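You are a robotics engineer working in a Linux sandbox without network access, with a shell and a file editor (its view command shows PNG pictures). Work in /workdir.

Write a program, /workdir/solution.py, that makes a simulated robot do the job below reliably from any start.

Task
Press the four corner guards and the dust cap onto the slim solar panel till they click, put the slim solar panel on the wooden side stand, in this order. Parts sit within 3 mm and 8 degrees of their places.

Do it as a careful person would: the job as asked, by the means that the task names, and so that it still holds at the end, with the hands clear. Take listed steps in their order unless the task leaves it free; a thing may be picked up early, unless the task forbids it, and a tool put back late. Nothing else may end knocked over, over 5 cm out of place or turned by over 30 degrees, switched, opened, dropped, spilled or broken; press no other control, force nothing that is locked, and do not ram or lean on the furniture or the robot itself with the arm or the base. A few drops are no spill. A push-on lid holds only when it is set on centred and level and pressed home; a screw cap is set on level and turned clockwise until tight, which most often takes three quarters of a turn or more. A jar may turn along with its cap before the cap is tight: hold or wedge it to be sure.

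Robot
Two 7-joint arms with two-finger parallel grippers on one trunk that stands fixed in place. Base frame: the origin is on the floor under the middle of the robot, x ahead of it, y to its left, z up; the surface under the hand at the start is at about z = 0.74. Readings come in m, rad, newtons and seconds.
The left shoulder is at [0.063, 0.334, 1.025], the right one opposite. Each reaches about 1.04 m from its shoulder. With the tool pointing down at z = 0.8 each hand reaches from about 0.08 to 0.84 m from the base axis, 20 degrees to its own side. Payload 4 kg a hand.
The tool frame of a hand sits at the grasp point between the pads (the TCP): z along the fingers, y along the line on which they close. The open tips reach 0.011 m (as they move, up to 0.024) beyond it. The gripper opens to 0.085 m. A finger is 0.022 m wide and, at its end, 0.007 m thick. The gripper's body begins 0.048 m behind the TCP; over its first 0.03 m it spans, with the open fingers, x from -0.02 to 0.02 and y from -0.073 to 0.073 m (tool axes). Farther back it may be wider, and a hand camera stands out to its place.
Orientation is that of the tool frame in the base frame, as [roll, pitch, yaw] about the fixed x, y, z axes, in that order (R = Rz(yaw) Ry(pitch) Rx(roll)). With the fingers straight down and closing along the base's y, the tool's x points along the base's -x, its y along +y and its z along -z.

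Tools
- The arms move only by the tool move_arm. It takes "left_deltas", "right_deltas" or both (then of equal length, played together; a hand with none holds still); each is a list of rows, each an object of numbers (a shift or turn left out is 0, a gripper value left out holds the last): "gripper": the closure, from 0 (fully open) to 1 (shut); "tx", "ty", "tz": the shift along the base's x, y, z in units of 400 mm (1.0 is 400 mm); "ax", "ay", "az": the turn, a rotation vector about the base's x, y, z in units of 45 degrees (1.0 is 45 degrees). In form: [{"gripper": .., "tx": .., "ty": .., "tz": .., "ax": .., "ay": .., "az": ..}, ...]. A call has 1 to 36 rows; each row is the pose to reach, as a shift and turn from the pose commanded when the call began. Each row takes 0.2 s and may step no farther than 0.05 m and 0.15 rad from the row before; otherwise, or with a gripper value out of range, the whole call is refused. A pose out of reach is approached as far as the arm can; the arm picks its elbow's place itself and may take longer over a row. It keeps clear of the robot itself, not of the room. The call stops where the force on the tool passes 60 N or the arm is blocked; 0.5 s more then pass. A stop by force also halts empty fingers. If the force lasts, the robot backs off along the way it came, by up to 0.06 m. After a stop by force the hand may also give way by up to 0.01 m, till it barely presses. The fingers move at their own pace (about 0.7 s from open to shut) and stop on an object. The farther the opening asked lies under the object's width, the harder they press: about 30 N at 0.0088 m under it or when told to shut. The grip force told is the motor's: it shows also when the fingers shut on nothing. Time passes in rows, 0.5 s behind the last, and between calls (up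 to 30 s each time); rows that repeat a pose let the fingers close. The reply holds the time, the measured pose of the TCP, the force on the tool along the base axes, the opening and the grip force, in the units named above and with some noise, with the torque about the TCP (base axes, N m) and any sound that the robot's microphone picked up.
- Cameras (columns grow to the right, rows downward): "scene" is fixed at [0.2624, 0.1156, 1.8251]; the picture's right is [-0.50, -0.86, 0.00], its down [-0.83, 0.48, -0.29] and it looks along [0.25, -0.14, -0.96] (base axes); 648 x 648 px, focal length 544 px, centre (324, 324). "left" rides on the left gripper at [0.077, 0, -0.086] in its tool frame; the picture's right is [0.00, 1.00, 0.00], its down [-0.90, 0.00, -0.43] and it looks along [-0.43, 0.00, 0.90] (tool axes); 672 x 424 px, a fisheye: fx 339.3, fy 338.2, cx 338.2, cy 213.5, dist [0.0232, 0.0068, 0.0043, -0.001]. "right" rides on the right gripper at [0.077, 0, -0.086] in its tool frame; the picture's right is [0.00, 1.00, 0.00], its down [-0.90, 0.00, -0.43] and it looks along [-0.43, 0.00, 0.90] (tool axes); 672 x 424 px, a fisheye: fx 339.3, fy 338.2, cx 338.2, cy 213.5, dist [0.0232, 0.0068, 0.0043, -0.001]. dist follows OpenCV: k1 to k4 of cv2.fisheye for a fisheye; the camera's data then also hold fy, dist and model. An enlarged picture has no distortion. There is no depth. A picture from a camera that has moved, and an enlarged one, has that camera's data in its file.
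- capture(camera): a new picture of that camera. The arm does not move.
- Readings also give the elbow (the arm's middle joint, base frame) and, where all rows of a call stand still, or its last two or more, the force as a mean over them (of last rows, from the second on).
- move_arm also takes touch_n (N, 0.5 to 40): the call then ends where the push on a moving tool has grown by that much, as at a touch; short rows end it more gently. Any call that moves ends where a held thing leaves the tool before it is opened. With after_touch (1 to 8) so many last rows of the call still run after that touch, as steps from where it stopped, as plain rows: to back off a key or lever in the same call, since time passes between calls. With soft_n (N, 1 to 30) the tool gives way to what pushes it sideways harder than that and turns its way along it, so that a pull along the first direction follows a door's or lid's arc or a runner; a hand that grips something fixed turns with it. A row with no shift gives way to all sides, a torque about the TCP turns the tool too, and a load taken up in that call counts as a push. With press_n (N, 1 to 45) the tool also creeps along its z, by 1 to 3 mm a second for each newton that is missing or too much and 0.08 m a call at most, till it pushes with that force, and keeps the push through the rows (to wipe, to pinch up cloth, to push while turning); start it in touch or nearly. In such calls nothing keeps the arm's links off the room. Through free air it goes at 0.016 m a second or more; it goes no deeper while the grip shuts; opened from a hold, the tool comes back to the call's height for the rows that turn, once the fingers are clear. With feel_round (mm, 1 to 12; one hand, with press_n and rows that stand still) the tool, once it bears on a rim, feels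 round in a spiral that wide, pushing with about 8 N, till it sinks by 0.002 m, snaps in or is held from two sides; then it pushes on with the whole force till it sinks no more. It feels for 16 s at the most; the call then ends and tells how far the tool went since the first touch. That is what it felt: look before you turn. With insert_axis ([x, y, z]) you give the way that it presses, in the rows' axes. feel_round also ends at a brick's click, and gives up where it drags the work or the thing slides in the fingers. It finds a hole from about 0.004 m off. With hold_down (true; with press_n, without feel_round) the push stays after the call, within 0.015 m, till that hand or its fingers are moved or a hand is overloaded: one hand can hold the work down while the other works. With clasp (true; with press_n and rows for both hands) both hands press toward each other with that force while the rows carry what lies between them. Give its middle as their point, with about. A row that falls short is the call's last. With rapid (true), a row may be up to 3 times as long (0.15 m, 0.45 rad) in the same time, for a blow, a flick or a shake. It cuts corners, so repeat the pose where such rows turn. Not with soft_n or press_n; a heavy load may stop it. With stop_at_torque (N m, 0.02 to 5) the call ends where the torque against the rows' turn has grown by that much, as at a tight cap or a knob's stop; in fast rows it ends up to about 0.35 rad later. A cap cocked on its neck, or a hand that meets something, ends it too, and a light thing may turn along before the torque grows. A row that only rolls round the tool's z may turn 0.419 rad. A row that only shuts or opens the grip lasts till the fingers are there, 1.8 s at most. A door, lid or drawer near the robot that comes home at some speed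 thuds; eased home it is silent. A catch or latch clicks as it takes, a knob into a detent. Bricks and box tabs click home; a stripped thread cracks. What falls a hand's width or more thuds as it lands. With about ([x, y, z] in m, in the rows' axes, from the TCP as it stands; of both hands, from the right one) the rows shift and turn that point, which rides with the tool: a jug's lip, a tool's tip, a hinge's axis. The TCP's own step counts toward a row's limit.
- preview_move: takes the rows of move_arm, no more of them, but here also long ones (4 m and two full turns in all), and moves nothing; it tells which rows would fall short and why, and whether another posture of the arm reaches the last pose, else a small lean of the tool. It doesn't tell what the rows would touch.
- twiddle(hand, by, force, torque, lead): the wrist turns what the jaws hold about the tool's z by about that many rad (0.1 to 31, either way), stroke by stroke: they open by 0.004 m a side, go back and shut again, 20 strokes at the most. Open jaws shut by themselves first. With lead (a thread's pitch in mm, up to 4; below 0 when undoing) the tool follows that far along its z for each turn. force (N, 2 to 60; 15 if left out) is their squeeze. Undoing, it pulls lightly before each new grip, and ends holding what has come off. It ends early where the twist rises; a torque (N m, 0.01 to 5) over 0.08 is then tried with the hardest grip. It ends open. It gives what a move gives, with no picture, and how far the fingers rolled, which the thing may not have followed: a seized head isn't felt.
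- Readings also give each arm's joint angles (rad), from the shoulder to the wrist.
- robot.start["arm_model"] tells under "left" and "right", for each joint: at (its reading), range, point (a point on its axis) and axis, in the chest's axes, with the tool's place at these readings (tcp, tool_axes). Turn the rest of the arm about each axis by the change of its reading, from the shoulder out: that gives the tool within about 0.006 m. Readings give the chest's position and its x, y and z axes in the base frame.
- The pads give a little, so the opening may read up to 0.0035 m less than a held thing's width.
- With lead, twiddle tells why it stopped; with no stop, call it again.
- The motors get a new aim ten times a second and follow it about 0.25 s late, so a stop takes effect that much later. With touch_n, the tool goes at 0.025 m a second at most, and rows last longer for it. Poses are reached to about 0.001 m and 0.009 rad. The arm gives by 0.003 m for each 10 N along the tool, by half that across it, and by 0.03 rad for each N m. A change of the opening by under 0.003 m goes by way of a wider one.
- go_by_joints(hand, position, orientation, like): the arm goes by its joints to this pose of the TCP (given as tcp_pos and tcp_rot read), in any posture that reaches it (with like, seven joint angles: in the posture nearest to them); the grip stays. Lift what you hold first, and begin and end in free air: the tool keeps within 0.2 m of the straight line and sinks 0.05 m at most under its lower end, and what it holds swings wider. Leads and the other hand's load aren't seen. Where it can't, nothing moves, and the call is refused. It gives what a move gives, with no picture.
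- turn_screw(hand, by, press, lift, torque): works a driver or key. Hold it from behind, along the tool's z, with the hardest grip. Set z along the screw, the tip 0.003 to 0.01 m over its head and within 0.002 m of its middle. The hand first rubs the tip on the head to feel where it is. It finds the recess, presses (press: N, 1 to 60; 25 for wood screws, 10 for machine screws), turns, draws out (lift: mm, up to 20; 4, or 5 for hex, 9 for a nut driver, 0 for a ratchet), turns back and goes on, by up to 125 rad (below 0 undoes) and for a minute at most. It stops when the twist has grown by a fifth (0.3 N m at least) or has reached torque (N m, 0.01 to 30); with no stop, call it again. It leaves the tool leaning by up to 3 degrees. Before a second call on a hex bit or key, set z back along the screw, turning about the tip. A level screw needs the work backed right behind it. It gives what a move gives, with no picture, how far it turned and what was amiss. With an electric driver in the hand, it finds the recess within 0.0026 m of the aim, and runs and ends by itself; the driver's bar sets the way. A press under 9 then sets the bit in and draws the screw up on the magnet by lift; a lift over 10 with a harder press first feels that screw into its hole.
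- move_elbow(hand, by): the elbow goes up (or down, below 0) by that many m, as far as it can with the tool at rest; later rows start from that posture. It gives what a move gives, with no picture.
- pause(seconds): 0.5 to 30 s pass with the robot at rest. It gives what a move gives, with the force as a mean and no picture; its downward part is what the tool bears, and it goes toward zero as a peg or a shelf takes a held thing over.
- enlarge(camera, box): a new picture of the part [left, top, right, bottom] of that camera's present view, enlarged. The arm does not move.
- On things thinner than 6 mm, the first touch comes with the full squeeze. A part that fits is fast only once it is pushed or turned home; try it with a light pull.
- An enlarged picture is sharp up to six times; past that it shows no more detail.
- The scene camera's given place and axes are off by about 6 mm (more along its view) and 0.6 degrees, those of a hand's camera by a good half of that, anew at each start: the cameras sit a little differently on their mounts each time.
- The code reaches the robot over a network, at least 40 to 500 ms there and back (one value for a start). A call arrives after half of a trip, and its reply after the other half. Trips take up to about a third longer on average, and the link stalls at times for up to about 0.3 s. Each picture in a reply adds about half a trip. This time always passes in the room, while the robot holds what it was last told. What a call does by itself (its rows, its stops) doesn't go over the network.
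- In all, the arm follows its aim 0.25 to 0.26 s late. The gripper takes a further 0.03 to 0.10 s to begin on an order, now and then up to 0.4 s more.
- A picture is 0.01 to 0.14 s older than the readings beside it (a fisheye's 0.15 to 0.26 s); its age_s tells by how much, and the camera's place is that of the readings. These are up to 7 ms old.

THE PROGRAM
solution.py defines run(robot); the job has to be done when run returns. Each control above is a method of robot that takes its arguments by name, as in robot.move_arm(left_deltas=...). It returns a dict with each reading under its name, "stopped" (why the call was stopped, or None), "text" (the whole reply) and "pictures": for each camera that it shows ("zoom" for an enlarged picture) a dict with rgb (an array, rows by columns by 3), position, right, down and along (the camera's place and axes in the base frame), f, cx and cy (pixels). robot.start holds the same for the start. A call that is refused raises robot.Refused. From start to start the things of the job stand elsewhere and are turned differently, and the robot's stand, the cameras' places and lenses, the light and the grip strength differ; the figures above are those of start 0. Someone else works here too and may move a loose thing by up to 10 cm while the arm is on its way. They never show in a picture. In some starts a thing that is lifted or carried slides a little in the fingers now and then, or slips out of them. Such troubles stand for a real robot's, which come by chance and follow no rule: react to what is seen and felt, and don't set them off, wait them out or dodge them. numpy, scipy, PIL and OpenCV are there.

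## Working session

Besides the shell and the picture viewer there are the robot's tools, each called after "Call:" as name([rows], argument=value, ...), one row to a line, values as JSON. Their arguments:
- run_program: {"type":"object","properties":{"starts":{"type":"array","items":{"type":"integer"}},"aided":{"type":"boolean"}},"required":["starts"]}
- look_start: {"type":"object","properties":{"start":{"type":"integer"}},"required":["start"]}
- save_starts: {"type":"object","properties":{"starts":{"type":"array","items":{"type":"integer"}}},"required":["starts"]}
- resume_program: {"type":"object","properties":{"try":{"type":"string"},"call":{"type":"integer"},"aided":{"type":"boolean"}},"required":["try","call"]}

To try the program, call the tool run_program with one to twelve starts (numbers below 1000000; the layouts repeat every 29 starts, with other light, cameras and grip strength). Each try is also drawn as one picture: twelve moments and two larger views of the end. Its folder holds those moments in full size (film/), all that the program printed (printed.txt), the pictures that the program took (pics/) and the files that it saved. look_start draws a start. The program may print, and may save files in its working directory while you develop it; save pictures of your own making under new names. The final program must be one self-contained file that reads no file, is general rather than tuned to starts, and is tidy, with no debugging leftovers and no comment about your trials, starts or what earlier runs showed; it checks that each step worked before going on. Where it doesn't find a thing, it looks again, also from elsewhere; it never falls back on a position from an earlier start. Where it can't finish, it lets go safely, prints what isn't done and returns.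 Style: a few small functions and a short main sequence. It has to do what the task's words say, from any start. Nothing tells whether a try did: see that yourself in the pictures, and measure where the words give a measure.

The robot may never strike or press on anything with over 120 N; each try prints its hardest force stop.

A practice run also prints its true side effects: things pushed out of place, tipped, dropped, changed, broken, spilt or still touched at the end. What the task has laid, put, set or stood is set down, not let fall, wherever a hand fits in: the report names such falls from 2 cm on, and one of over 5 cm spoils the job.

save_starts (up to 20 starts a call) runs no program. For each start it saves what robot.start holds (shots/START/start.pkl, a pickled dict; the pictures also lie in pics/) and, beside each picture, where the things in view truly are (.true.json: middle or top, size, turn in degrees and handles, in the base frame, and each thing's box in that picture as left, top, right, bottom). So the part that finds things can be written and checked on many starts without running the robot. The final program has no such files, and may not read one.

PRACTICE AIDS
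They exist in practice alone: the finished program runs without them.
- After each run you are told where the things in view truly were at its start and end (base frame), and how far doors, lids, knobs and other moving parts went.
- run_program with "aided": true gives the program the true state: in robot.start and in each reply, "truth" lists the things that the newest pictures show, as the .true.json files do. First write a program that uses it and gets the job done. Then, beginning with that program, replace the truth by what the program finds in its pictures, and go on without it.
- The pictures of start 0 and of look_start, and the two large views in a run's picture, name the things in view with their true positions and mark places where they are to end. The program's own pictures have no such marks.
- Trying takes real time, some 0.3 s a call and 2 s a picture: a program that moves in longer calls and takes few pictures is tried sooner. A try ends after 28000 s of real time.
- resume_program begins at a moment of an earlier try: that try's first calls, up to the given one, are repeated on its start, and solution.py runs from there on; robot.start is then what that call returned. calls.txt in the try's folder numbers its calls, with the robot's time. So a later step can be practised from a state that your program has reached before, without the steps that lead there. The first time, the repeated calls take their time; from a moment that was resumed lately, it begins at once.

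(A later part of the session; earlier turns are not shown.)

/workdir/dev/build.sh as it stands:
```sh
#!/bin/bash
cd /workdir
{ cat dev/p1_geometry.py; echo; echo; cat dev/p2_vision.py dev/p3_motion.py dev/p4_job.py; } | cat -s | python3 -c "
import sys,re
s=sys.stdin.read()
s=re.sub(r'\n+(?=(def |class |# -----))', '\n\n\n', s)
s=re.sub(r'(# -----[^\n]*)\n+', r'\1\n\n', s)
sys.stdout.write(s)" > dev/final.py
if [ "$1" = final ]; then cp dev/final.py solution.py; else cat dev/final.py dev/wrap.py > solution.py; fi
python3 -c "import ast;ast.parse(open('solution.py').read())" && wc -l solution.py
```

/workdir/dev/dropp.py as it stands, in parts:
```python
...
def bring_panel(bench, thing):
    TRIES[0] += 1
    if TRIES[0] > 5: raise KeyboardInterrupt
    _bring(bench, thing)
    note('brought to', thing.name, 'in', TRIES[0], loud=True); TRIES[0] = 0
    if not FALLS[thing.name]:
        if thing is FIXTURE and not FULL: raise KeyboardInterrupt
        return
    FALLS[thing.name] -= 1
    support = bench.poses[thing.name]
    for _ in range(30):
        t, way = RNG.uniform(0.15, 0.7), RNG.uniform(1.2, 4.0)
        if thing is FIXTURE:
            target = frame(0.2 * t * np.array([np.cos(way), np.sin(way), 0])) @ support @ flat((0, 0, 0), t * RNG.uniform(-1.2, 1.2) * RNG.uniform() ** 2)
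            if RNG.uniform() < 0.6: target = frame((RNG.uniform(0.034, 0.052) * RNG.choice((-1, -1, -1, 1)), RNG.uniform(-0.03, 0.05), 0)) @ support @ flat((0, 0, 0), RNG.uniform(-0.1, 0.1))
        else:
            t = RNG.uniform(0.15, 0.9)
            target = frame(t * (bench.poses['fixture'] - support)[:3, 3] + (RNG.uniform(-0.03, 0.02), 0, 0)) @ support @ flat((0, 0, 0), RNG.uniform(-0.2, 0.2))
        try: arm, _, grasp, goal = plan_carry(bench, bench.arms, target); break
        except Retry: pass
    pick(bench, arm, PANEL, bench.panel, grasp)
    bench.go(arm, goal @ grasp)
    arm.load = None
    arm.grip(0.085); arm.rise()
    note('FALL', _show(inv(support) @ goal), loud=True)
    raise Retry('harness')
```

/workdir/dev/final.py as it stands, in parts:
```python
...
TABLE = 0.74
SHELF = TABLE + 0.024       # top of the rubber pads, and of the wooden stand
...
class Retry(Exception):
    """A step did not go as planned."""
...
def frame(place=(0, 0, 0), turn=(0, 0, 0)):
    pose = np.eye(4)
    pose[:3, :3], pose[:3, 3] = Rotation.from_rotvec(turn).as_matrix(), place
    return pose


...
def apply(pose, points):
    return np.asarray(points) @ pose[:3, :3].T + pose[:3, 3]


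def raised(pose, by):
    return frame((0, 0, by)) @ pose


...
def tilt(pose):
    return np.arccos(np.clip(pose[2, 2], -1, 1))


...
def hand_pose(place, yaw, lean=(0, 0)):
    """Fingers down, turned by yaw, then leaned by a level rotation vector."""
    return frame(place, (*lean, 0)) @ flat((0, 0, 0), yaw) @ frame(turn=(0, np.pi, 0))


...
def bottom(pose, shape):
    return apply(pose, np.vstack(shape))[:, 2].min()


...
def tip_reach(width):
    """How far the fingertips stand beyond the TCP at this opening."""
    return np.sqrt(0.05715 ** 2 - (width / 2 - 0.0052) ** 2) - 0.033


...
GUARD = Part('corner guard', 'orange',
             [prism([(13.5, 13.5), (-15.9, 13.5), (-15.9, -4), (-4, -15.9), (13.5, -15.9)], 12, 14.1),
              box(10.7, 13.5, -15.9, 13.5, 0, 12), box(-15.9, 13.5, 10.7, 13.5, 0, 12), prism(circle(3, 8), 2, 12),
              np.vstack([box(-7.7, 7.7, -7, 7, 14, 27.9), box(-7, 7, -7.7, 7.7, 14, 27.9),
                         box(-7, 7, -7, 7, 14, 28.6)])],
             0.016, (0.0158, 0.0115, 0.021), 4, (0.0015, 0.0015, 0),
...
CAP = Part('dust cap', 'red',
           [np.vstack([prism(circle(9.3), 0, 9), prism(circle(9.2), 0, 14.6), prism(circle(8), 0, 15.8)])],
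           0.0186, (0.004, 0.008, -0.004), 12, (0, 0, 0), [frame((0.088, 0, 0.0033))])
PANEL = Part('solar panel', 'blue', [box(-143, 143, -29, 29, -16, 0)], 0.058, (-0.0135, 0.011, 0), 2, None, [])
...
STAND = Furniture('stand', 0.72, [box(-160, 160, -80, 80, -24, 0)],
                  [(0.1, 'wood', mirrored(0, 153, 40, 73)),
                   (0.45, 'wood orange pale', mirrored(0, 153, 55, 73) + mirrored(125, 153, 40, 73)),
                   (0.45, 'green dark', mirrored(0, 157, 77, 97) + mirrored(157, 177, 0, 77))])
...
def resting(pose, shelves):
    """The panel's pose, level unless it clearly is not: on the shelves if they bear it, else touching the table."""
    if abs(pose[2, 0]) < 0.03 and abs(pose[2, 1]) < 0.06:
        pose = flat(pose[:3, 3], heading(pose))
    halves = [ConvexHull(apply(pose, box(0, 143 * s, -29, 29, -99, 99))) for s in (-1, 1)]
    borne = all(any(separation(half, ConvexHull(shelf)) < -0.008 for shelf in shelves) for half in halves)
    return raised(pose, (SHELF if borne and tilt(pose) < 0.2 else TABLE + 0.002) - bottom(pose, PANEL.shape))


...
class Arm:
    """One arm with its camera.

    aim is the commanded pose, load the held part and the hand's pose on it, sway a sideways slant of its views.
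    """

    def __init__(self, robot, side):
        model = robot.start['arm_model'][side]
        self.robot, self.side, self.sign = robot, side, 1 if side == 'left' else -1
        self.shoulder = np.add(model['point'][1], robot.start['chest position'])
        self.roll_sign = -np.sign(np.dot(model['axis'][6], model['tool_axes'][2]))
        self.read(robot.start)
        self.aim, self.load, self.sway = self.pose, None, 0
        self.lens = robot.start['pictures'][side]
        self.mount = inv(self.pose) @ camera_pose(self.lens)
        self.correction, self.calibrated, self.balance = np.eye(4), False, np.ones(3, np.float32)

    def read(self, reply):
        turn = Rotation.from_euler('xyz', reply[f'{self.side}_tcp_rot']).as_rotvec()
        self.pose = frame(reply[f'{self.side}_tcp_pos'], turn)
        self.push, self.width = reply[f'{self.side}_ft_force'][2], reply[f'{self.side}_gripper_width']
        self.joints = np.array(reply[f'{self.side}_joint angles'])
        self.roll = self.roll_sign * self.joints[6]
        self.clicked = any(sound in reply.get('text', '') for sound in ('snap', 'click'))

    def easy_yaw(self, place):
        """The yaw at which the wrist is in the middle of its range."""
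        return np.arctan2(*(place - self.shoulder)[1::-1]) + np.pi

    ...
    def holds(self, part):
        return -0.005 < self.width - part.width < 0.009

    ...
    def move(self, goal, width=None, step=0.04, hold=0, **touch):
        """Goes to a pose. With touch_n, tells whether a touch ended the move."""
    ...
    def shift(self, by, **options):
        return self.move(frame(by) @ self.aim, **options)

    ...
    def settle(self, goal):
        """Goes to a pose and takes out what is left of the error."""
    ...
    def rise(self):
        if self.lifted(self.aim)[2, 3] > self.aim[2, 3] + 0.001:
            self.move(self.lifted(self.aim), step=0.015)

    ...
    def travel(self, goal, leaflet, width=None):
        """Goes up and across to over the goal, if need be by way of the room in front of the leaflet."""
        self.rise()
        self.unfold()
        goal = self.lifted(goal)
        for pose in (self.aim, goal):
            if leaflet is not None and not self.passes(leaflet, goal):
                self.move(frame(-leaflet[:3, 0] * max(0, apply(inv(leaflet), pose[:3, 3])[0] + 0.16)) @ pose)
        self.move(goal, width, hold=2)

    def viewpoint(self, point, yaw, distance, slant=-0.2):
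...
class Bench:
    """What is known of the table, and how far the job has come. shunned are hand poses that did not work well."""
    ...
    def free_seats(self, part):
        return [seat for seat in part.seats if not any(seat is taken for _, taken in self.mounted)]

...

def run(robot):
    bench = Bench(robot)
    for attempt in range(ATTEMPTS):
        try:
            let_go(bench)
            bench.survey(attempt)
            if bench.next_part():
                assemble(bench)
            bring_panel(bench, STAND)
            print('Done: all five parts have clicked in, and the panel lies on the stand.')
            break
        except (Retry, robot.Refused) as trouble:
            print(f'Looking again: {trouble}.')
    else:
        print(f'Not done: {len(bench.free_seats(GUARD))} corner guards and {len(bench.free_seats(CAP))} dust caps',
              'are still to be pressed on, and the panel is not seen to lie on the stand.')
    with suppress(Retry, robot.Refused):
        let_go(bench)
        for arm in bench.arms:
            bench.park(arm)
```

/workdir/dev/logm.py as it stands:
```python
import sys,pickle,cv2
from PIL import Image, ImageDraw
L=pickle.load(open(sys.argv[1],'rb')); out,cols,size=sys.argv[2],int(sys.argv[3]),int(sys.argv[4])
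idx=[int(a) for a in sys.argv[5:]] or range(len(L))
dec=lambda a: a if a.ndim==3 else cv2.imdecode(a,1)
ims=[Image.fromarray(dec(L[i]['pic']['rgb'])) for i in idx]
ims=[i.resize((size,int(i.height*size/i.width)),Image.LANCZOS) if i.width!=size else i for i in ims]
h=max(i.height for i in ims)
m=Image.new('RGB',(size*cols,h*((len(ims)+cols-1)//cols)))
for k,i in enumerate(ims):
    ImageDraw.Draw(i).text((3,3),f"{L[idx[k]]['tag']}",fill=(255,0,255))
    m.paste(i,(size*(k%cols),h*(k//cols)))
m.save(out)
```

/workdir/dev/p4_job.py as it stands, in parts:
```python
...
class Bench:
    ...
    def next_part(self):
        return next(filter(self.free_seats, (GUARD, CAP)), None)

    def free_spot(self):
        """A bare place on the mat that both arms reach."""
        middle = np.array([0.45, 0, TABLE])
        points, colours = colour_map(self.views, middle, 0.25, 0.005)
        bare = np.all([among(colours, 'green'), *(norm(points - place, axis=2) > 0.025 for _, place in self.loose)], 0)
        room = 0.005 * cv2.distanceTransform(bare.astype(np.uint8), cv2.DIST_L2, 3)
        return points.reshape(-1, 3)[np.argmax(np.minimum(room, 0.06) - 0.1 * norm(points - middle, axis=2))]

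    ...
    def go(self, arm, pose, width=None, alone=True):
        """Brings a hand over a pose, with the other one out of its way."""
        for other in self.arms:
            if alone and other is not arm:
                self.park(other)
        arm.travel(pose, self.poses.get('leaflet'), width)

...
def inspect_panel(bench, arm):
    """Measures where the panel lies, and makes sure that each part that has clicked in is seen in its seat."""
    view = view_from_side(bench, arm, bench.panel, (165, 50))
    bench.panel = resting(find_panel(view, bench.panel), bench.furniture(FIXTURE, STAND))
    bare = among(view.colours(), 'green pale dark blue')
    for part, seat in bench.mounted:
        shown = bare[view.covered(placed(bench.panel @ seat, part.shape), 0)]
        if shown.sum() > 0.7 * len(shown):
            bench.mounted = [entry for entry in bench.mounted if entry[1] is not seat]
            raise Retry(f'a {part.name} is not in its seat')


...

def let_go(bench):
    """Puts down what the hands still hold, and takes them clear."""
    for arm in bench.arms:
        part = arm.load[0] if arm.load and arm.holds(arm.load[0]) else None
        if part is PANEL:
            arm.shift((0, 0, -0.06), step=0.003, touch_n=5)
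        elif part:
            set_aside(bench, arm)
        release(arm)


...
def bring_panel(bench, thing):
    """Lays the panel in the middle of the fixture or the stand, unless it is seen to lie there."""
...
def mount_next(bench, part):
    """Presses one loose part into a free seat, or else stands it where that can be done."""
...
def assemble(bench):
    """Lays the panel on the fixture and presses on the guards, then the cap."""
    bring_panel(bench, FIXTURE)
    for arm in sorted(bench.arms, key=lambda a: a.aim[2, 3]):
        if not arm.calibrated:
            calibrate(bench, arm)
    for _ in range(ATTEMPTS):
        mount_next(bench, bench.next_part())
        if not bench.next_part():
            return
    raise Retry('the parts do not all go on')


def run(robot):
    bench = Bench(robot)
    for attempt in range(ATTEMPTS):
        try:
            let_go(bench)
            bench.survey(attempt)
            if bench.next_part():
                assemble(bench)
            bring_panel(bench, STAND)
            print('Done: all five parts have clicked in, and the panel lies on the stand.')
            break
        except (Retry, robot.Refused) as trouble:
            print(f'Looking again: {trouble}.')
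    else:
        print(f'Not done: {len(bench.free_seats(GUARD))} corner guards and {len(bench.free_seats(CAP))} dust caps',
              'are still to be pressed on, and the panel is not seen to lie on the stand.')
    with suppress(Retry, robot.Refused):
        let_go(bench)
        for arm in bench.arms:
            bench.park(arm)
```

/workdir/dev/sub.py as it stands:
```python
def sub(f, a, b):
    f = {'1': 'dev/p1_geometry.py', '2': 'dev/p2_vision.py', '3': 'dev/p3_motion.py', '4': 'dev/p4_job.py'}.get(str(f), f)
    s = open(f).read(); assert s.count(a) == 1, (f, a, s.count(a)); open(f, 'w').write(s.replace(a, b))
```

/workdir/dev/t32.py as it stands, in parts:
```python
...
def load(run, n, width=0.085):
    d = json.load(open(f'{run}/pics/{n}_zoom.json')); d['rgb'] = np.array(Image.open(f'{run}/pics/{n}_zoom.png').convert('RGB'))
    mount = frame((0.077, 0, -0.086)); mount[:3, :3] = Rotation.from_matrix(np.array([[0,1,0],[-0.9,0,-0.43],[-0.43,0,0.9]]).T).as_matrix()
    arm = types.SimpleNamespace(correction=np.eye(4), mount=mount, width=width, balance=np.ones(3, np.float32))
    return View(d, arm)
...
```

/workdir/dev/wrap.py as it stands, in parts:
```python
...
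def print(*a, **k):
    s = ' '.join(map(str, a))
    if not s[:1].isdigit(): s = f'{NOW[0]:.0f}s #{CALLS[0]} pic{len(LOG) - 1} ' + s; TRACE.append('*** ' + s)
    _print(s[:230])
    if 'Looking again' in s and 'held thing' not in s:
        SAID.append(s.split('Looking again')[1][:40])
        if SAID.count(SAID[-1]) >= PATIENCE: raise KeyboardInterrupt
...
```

```bash
cd /workdir && python3 - <<'EOF'
exec(open('dev/sub.py').read())
sub(2, '''    return raised(pose, (SHELF if borne and tilt(pose) < 0.2 else TABLE + 0.002) - bottom(pose, PANEL.shape))''',
'''    leaning = abs(pose[2, 0]) > 0.05 or abs(pose[2, 1]) > 0.2
    return raised(pose, (SHELF if borne and not leaning else TABLE + 0.002) - bottom(pose, PANEL.shape))''')
sub(3, '''    aim is the commanded pose, load the held part and the hand's pose on it, sway a sideways slant of its views.
''', '''    aim is the commanded pose, load the held part and the hand's pose on it, sway a sideways slant of its views.
    popped tells that a part was heard to come out of its seat.
''')
sub(3, '''        self.read(robot.start)
        self.aim, self.load, self.sway = self.pose, None, 0
''', '''        self.load, self.sway, self.popped = None, 0, False
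        self.read(robot.start)
        self.aim = self.pose
''')
sub(3, '''for sound in ('snap', 'click'))
''', '''for sound in ('snap', 'click'))
        self.popped |= 'pop' in reply.get('text', '')
''')
sub(3, '''        """Goes up and across to over the goal, if need be by way of the room in front of the leaflet."""
''', '''        """Goes up and across to over the goal, if need be by way of the room in front of the leaflet.

        The panel is carried slowly, so that if it slips the fingers stop before they run into the parts on it.
        """
        step = 0.012 if self.load and self.load[0] is PANEL else 0.04
''')
sub(3, '''                self.move(frame(-leaflet[:3, 0] * max(0, apply(inv(leaflet), pose[:3, 3])[0] + 0.16)) @ pose)
        self.move(goal, width, hold=2)
''', '''                back = max(0, apply(inv(leaflet), pose[:3, 3])[0] + 0.16)
                self.move(frame(-back * leaflet[:3, 0]) @ pose, step=step)
        self.move(goal, width, step, hold=2)
        if self.load and not self.holds(self.load[0]):
            raise Retry(f'the {self.load[0].name} has slipped')
''')
sub(4, '''        return next(filter(self.free_seats, (GUARD, CAP)), None)
''', '''        return next(filter(self.free_seats, (GUARD, CAP)), None)

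    def assembled(self):
        return not self.next_part() and not any(arm.popped for arm in self.arms)

    def strike_off(self, part, seat):
        self.mounted = [entry for entry in self.mounted if entry[1] is not seat]
        raise Retry(f'a {part.name} is not in its seat')
''')
sub(4, '''            bench.mounted = [entry for entry in bench.mounted if entry[1] is not seat]
            raise Retry(f'a {part.name} is not in its seat')
''', '''            bench.strike_off(part, seat)
''')
sub(4, '''def let_go(bench):''', '''def press_again(bench):
    """Pushes each part home once more with the shut fingers, and feels whether its top is where it should be."""
    for part, seat in bench.mounted:
        top = apply(bench.panel @ seat, (0, 0, np.vstack(part.shape)[:, 2].max() + tip_reach(0)))
        arm = min(bench.arms, key=lambda a: norm(a.shoulder - top))
        hand = hand_pose(top, arm.easy_yaw(top) + np.pi / 2 * arm.sign)
        bench.go(arm, hand, 0)
        arm.settle(raised(hand, 0.013))
        arm.shift((0, 0, -0.022), step=0.002, touch_n=12)
        if abs(arm.pose[2, 3] - top[2]) > 0.003:
            bench.strike_off(part, seat)
    for arm in bench.arms:
        arm.popped = False


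def let_go(bench):''')
sub(4, '''        mount_next(bench, bench.next_part())
        if not bench.next_part():
            return
''', '''        if bench.next_part():
            mount_next(bench, bench.next_part())
        else:
            press_again(bench)
        if bench.assembled():
            return
''')
sub(4, '''            if bench.next_part():
                assemble(bench)
            bring_panel(bench, STAND)
            print(''', '''            if not bench.assembled():
                assemble(bench)
            bring_panel(bench, STAND)
            if not bench.assembled():
                raise Retry('a part was heard to come loose')
            print(''')
EOF
grep -n "def check_grasp" -A6 dev/p4_job.py; grep -n "Not done" -A2 dev/p4_job.py; grep -n "def let_go" -A12 dev/p4_job.py
```

```text
168:def check_grasp(bench, arm):
169-    """Measures how far the small part has slid in the fingers, where its outline is clear enough."""
170-    part, grasp = arm.load
171-    if not arm.holds(part):
172-        raise Retry(f'the {part.name} is no longer in the fingers')
173-    middle = apply(arm.pose @ inv(grasp), (0, 0, 0.012))
174-    view = arm.look(middle + box(-25, 25, -25, 25, -20, 20))
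451:        print(f'Not done: {len(bench.free_seats(GUARD))} corner guards and {len(bench.free_seats(CAP))} dust caps',
452-              'are still to be pressed on, and the panel is not seen to lie on the stand.')
453-    with suppress(Retry, robot.Refused):
322:def let_go(bench):
323-    """Puts down what the hands still hold, and takes them clear."""
324-    for arm in bench.arms:
325-        part = arm.load[0] if arm.load and arm.holds(arm.load[0]) else None
326-        if part is PANEL:
327-            arm.shift((0, 0, -0.06), step=0.003, touch_n=5)
328-        elif part:
329-            set_aside(bench, arm)
330-        release(arm)
331-
332-
333-# ---------------------------------------------------------------- the steps of the job
334-
```

```bash
cd /workdir && python3 - <<'EOF'
exec(open('dev/sub.py').read())
sub(3, '''        if self.load and not self.holds(self.load[0]):
            raise Retry(f'the {self.load[0].name} has slipped')
''', '')
sub(4, ''' + np.pi / 2 * arm.sign)
''', ''' + np.pi / 2)
''')
sub(4, '''        if abs(arm.pose[2, 3] - top[2]) > 0.003:
''', '''        height = arm.pose[2, 3]
        arm.rise()
        if abs(height - top[2]) > 0.003:
''')
sub(4, '''        print(f'Not done: {len(bench.free_seats(GUARD))} corner guards and {len(bench.free_seats(CAP))} dust caps',
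              'are still to be pressed on, and the panel is not seen to lie on the stand.')
''', '''        print(f'Not done: {left_to_do(bench)}.')
''')
sub(4, '''def run(robot):''', '''def left_to_do(bench):
    steps = [f'press on a {part.name}' for part in (GUARD, CAP) for _ in bench.free_seats(part)]
    if any(arm.popped for arm in bench.arms):
        steps.append('press home a part that came loose')
    return ', '.join([*steps, 'lay the panel on the stand'])


def run(robot):''')
EOF
dev/build.sh && awk 'length>120' dev/final.py; cat dev/resume.py >> solution.py; cat >> solution.py <<'EOF'
_survey3 = Bench.survey
def survey(self, attempt):
    _survey3(self, attempt)
    if attempt == 0: self.arms[1].popped = True
Bench.survey = survey
EOF
sed -n 495,499p runs/040_start129/calls.txt
```

```text
1258 solution.py
495 841.9 s move_arm
496 843.1 s move_arm
497 844.7 s move_arm
498 846.0 s move_arm
499 849.4 s move_arm
```

Call:
resume_program(try="040_start129", call=498)

```text
start 129: the program ran to its end; ended at 1095 s after 118 calls; force stops 0; side effects: none; picture: runs/041_start129/film.png
truly, at the start (base frame, m): corner guard middle [0.788, 0.294, 0.754], turned -176.0 degrees; corner guard middle [0.64, 0.213, 0.754], turned 168.0 degrees; corner guard middle [0.742, 0.033, 0.754], turned -121.0 degrees; corner guard middle [0.483, -0.196, 0.754], turned -70.0 degrees; dust cap middle [0.467, 0.025, 0.748], turned 64.0 degrees; slim solar panel middle [0.464, 0.211, 0.753], turned 78.0 degrees; wooden side stand top [0.618, -0.347, 0.764], turned -90.0 degrees
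truly, at the end (base frame, m): corner guard middle [0.6, -0.475, 0.784], turned 177.0 degrees; corner guard middle [0.601, -0.217, 0.784], turned 90.0 degrees; corner guard middle [0.636, -0.217, 0.784], turned 0.0 degrees; corner guard middle [0.635, -0.475, 0.784], turned -90.0 degrees; dust cap middle [0.618, -0.258, 0.791], turned 64.0 degrees; slim solar panel middle [0.618, -0.346, 0.777], turned 90.0 degrees; wooden side stand top [0.618, -0.347, 0.764], turned -90.0 degrees; spring plunger middle [0.518, -0.597, 0.773], turned -90.0 degrees; spring plunger middle [0.568, -0.597, 0.773], turned -90.0 degrees; spring plunger middle [0.618, -0.597, 0.773], turned -90.0 degrees; plunger holder middle [0.618, -0.597, 0.748], turned -90.0 degrees; spring plunger middle [0.668, -0.597, 0.773], turned -90.0 degrees
878s #11 near a seat [ 0.6394     -0.09489756  0.74      ]
878s #11 near a seat [ 0.6394     -0.09489756  0.74      ]
878s #11 near a seat [ 0.67928571 -0.09352857  0.74      ]
878s #11 near a seat [ 0.6568797  -0.12953383  0.74      ]
892s #14 mounted 5
1089s #112 pic22 Done: all five parts have clicked in, and the panel lies on the stand.
```

```bash
cd /workdir && grep -v -E 'pattern|fit_panel' runs/041_start129/trace.txt | grep -E 'stopped|heard|picked|correction' | cut -c1-230; python3 dev/logm.py runs/041_start129/log.pkl v/a.png 2 640 12 22
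```

```text
951s #33 picked right solar panel [ 646.1 -238.   780. ][ 0.   0.  87.3] grasp [ 0.  -0.   5.5][180.   0.  -0.]
961s #38    mv r 7 [658.1  -8.5 788.3] [-179.8   -0.2   88.7] F [0.1, 0.1, -1.7] w 0.058 19.8 q [0.4, 1.2, -0.4, 0.8, 0.4, 1.3, 0.9] stopped in row 7 (right hand): the force on the tool changed by as much as was asked; the command
981s #50 correction [-4.1 -0.8 -0.4][-0.3  0.3  0. ] [657.8  -5.7 780. ][ 0.  0. 89.]
998s #57 correction [ 0.9  1.2 -0.3][ 0.   0.6 -0.6] [658.   -5.2 780. ][ 0.   0.  89.2]
1012s #64    mv r 12 [ 675.5 -135.9  822. ] [180.   -0.1 107.7] F [-0.2, 0.6, 1.0] w 0.0 10.1 q [0.1, 1.1, -0.5, 0.9, 0.4, 1.2, 1.3] stopped in row 12 (right hand): the force on the tool changed by as much as was asked; the comman
1017s #67    mv r 12 [ 637.5 -134.2  822. ] [-179.8   -0.1  108.7] F [-0.2, -0.1, 0.6] w 0.0 11.0 q [0.1, 1.0, -0.5, 1.1, 0.4, 1.1, 1.3] stopped in row 12 (right hand): the force on the tool changed by as much as was asked; the co
1031s #74    mv l 12 [679.2 124.6 822.1] [-179.8   -0.1   71. ] F [0.0, 0.8, 0.3] w 0.0 16.2 q [0.4, 1.0, 0.1, 0.9, -0.1, 1.2, -1.5] stopped in row 12 (left hand): the force on the tool changed by as much as was asked; the command
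1039s #81    mv l 12 [641.5 125.6 822. ] [-179.8   -0.1   70. ] F [-0.6, 0.5, 1.2] w 0.0 15.9 q [0.4, 0.9, 0.1, 1.1, -0.1, 1.1, -1.5] stopped in row 12 (left hand): the force on the tool changed by as much as was asked; the comman
1048s #88    mv l 12 [659.7  82.5 823.2] [-179.9    0.    67. ] F [-0.8, 0.0, 0.9] w 0.0 10.1 q [0.4, 1.0, 0.1, 0.9, -0.1, 1.2, -1.5] stopped in row 12 (left hand): the force on the tool changed by as much as was asked; the comman
1070s #100 picked right solar panel [657.7  -5.8 780. ][ 0.  0. 89.] grasp [ 0.  -0.   5.5][180.   0.  -0.]
1082s #106    mv r 7 [ 617.5 -346.4  789.7] [-179.8   -0.2   89.7] F [-0.2, -0.1, -2.1] w 0.0578 19.7 q [-0.3, 0.9, -0.4, 1.4, 0.4, 0.9, 1.3] stopped in row 6 (right hand): the force on the tool changed by as much as was asked; th
```

View /workdir/v/a.png

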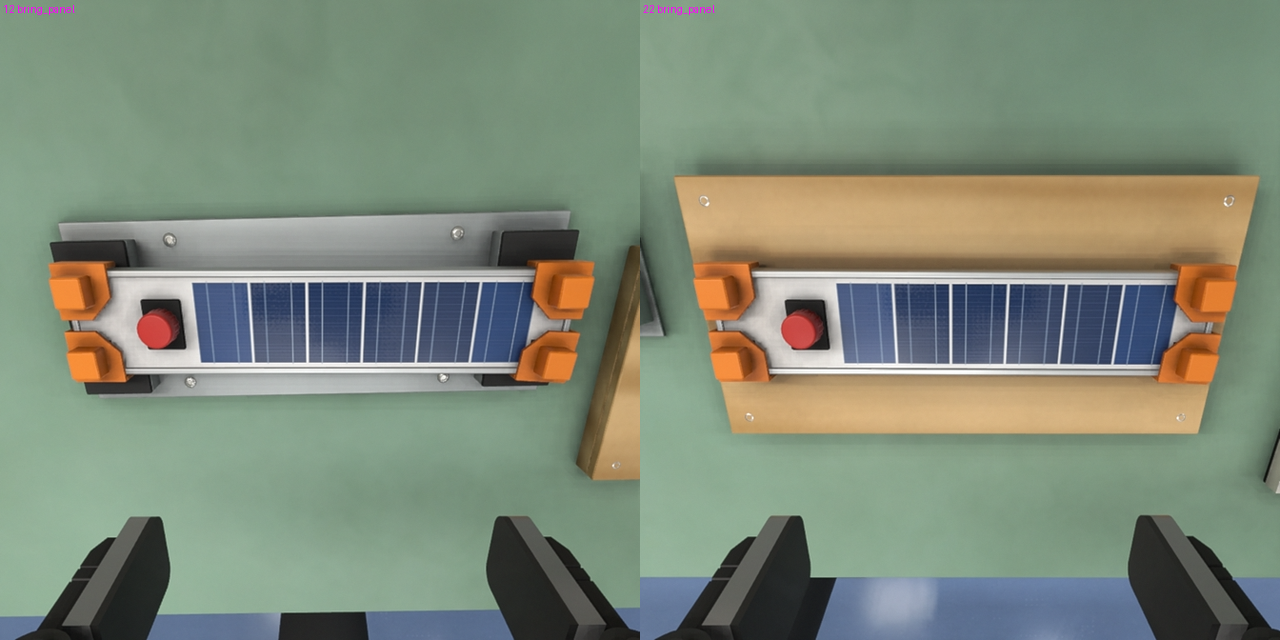

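```bash
cd /workdir && grep -n "heard" runs/041_start129/trace.txt | sed 's/stopped in.*\[/.../' | cut -c1-260; grep -E '#(6[1-9]) ' runs/041_start129/trace.txt | cut -c1-420
```

```text
107:1017s #67    mv r 12 [ 637.5 -134.2  822. ] [-179.8   -0.1  108.7] F [-0.2, -0.1, 0.6] w 0.0 11.0 q [0.1, 1.0, -0.5, 1.1, 0.4, 1.1, 1.3] ...'heard: snap', "stopped in row 12 (right hand): the force on the tool changed by as much as was asked; the commanded
1008s #61    mv r 1 [ 675.3 -135.9  833.1] [180.   -0.2 107.8] F [0.7, -0.7, 0.3] w 0.0 11.3 q   
1008s #62    mv r 1 [ 675.4 -134.7  834.3] [180.   -0.2 107.8] F [0.1, -1.0, 0.8] w 0.0 10.9 q   
1009s #63    mv r 1 [ 675.6 -136.   833.5] [180.   -0.2 107.7] F [0.2, 0.4, 0.5] w 0.0 10.6 q   
1012s #64    mv r 12 [ 675.5 -135.9  822. ] [180.   -0.1 107.7] F [-0.2, 0.6, 1.0] w 0.0 10.1 q [0.1, 1.1, -0.5, 0.9, 0.4, 1.2, 1.3] stopped in row 12 (right hand): the force on the tool changed by as much as was asked; the commanded pose now lies on the row's line, as far along as the tool got ["stopped in row 12 (right hand): the force on the tool changed by as much as was asked; the commanded pose now lies on the 
1013s #65    mv r 1 [ 674.9 -134.7  832.8] [-179.9   -0.2  107.8] F [-0.2, -0.3, 0.2] w 0.0 10.8 q   
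1014s #66    mv r 3 [ 637.  -134.7  833.2] [-179.9   -0.2  108.7] F [-0.3, -1.2, 0.1] w 0.0 10.8 q   
1017s #67    mv r 12 [ 637.5 -134.2  822. ] [-179.8   -0.1  108.7] F [-0.2, -0.1, 0.6] w 0.0 11.0 q [0.1, 1.0, -0.5, 1.1, 0.4, 1.1, 1.3] stopped in row 12 (right hand): the force on the tool changed by as much as was asked; the commanded pose now lies on the row's line, as far along as the tool got ['heard: snap', "stopped in row 12 (right hand): the force on the tool changed by as much as was asked; the commanded po
1018s #68    mv r 1 [ 636.8 -135.4  833.3] [-179.9   -0.2  108.7] F [-0.1, -0.1, 0.0] w 0.0 10.9 q   
1021s #69    mv r 14 [ 420.7 -450.4 1079.5] [-179.7   -0.2   57.1] F [-0.5, -0.7, 0.5] w 0.0 11.5 q [-0.6, 0.2, -0.3, 1.6, 0.1, 1.4, 1.3]  
```

```bash
cd /workdir && python3 - <<'EOF'
exec(open('dev/sub.py').read())
sub(4, "arm.shift((0, 0, -0.022), step=0.002, touch_n=12)", "arm.shift((0, 0, -0.025), step=0.002, touch_n=12)")
EOF
dev/build.sh; cat dev/resume.py >> solution.py
```

```text
1258 solution.py
```

Call:
resume_program(try="040_start127", call=430)

```text
start 127: the program ran to its end; ended at 901 s after 51 calls; force stops 0; side effects: none; picture: runs/042_start127/film.png
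truly, at the start (base frame, m): corner guard middle [0.423, 0.297, 0.754], turned 62.0 degrees; corner guard middle [0.36, 0.081, 0.754], turned 160.0 degrees; corner guard middle [0.555, 0.332, 0.754], turned -73.0 degrees; corner guard middle [0.677, 0.236, 0.754], turned -87.0 degrees; dust cap middle [0.42, 0.06, 0.748], turned 80.0 degrees; slim solar panel middle [0.606, 0.046, 0.757], turned 120.0 degrees; wooden side stand top [0.518, -0.247, 0.764], turned -90.0 degrees; leaflet middle [0.83, 0.082, 0.873], turned -90.0 degrees; spring plunger middle [0.518, -0.497, 0.773], turned -90.0 degrees; spring plunger middle [0.568, -0.497, 0.773], turned -90.0 degrees; spring plunger middle [0.468, -0.497, 0.773], turned -90.0 degrees; spring plunger middle [0.618, -0.497, 0.773], turned -90.0 degrees; plunger holder middle [0.518, -0.497, 0.748], turned -90.0 degrees; spring plunger middle [0.418, -0.497, 0.773], turned -90.0 degrees
truly, at the end (base frame, m): corner guard middle [0.496, -0.376, 0.784], turned 179.0 degrees; corner guard middle [0.498, -0.118, 0.784], turned 89.0 degrees; corner guard middle [0.532, -0.376, 0.784], turned -91.0 degrees; corner guard middle [0.533, -0.118, 0.784], turned -1.0 degrees; dust cap middle [0.515, -0.159, 0.791], turned -102.0 degrees; slim solar panel middle [0.515, -0.247, 0.777], turned 90.0 degrees; wooden side stand top [0.518, -0.247, 0.764], turned -90.0 degrees; spring plunger middle [0.418, -0.497, 0.773], turned -90.0 degrees; spring plunger middle [0.468, -0.497, 0.773], turned -90.0 degrees; spring plunger middle [0.518, -0.497, 0.773], turned -90.0 degrees; spring plunger middle [0.568, -0.497, 0.773], turned -90.0 degrees; plunger holder middle [0.518, -0.497, 0.748], turned -90.0 degrees; spring plunger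 middle [0.618, -0.497, 0.773], turned -90.0 degrees; union nut middle [0.403, -0.646, 0.747], turned 90.0 degrees; union nut middle [0.411, -0.713, 0.747], turned 90.0 degrees
806s #11 near a seat [0.51811399 0.0951772  0.74      ]
806s #11 near a seat [0.51811399 0.0951772  0.74      ]
806s #11 near a seat [0.55809 0.08938 0.74   ]
806s #11 near a seat [0.53529825 0.04503158 0.74      ]
819s #14 mounted 5
896s #45 pic12 Done: all five parts have clicked in, and the panel lies on the stand.
```

```bash
cd /workdir && sed -i 's/RNG.choice((-1, -1, -1, 1))/-1/' dev/dropp.py && dev/build.sh && echo "BARE, FULL = 4, 4" >> solution.py && cat dev/dropp.py >> solution.py
```

```text
1258 solution.py
```

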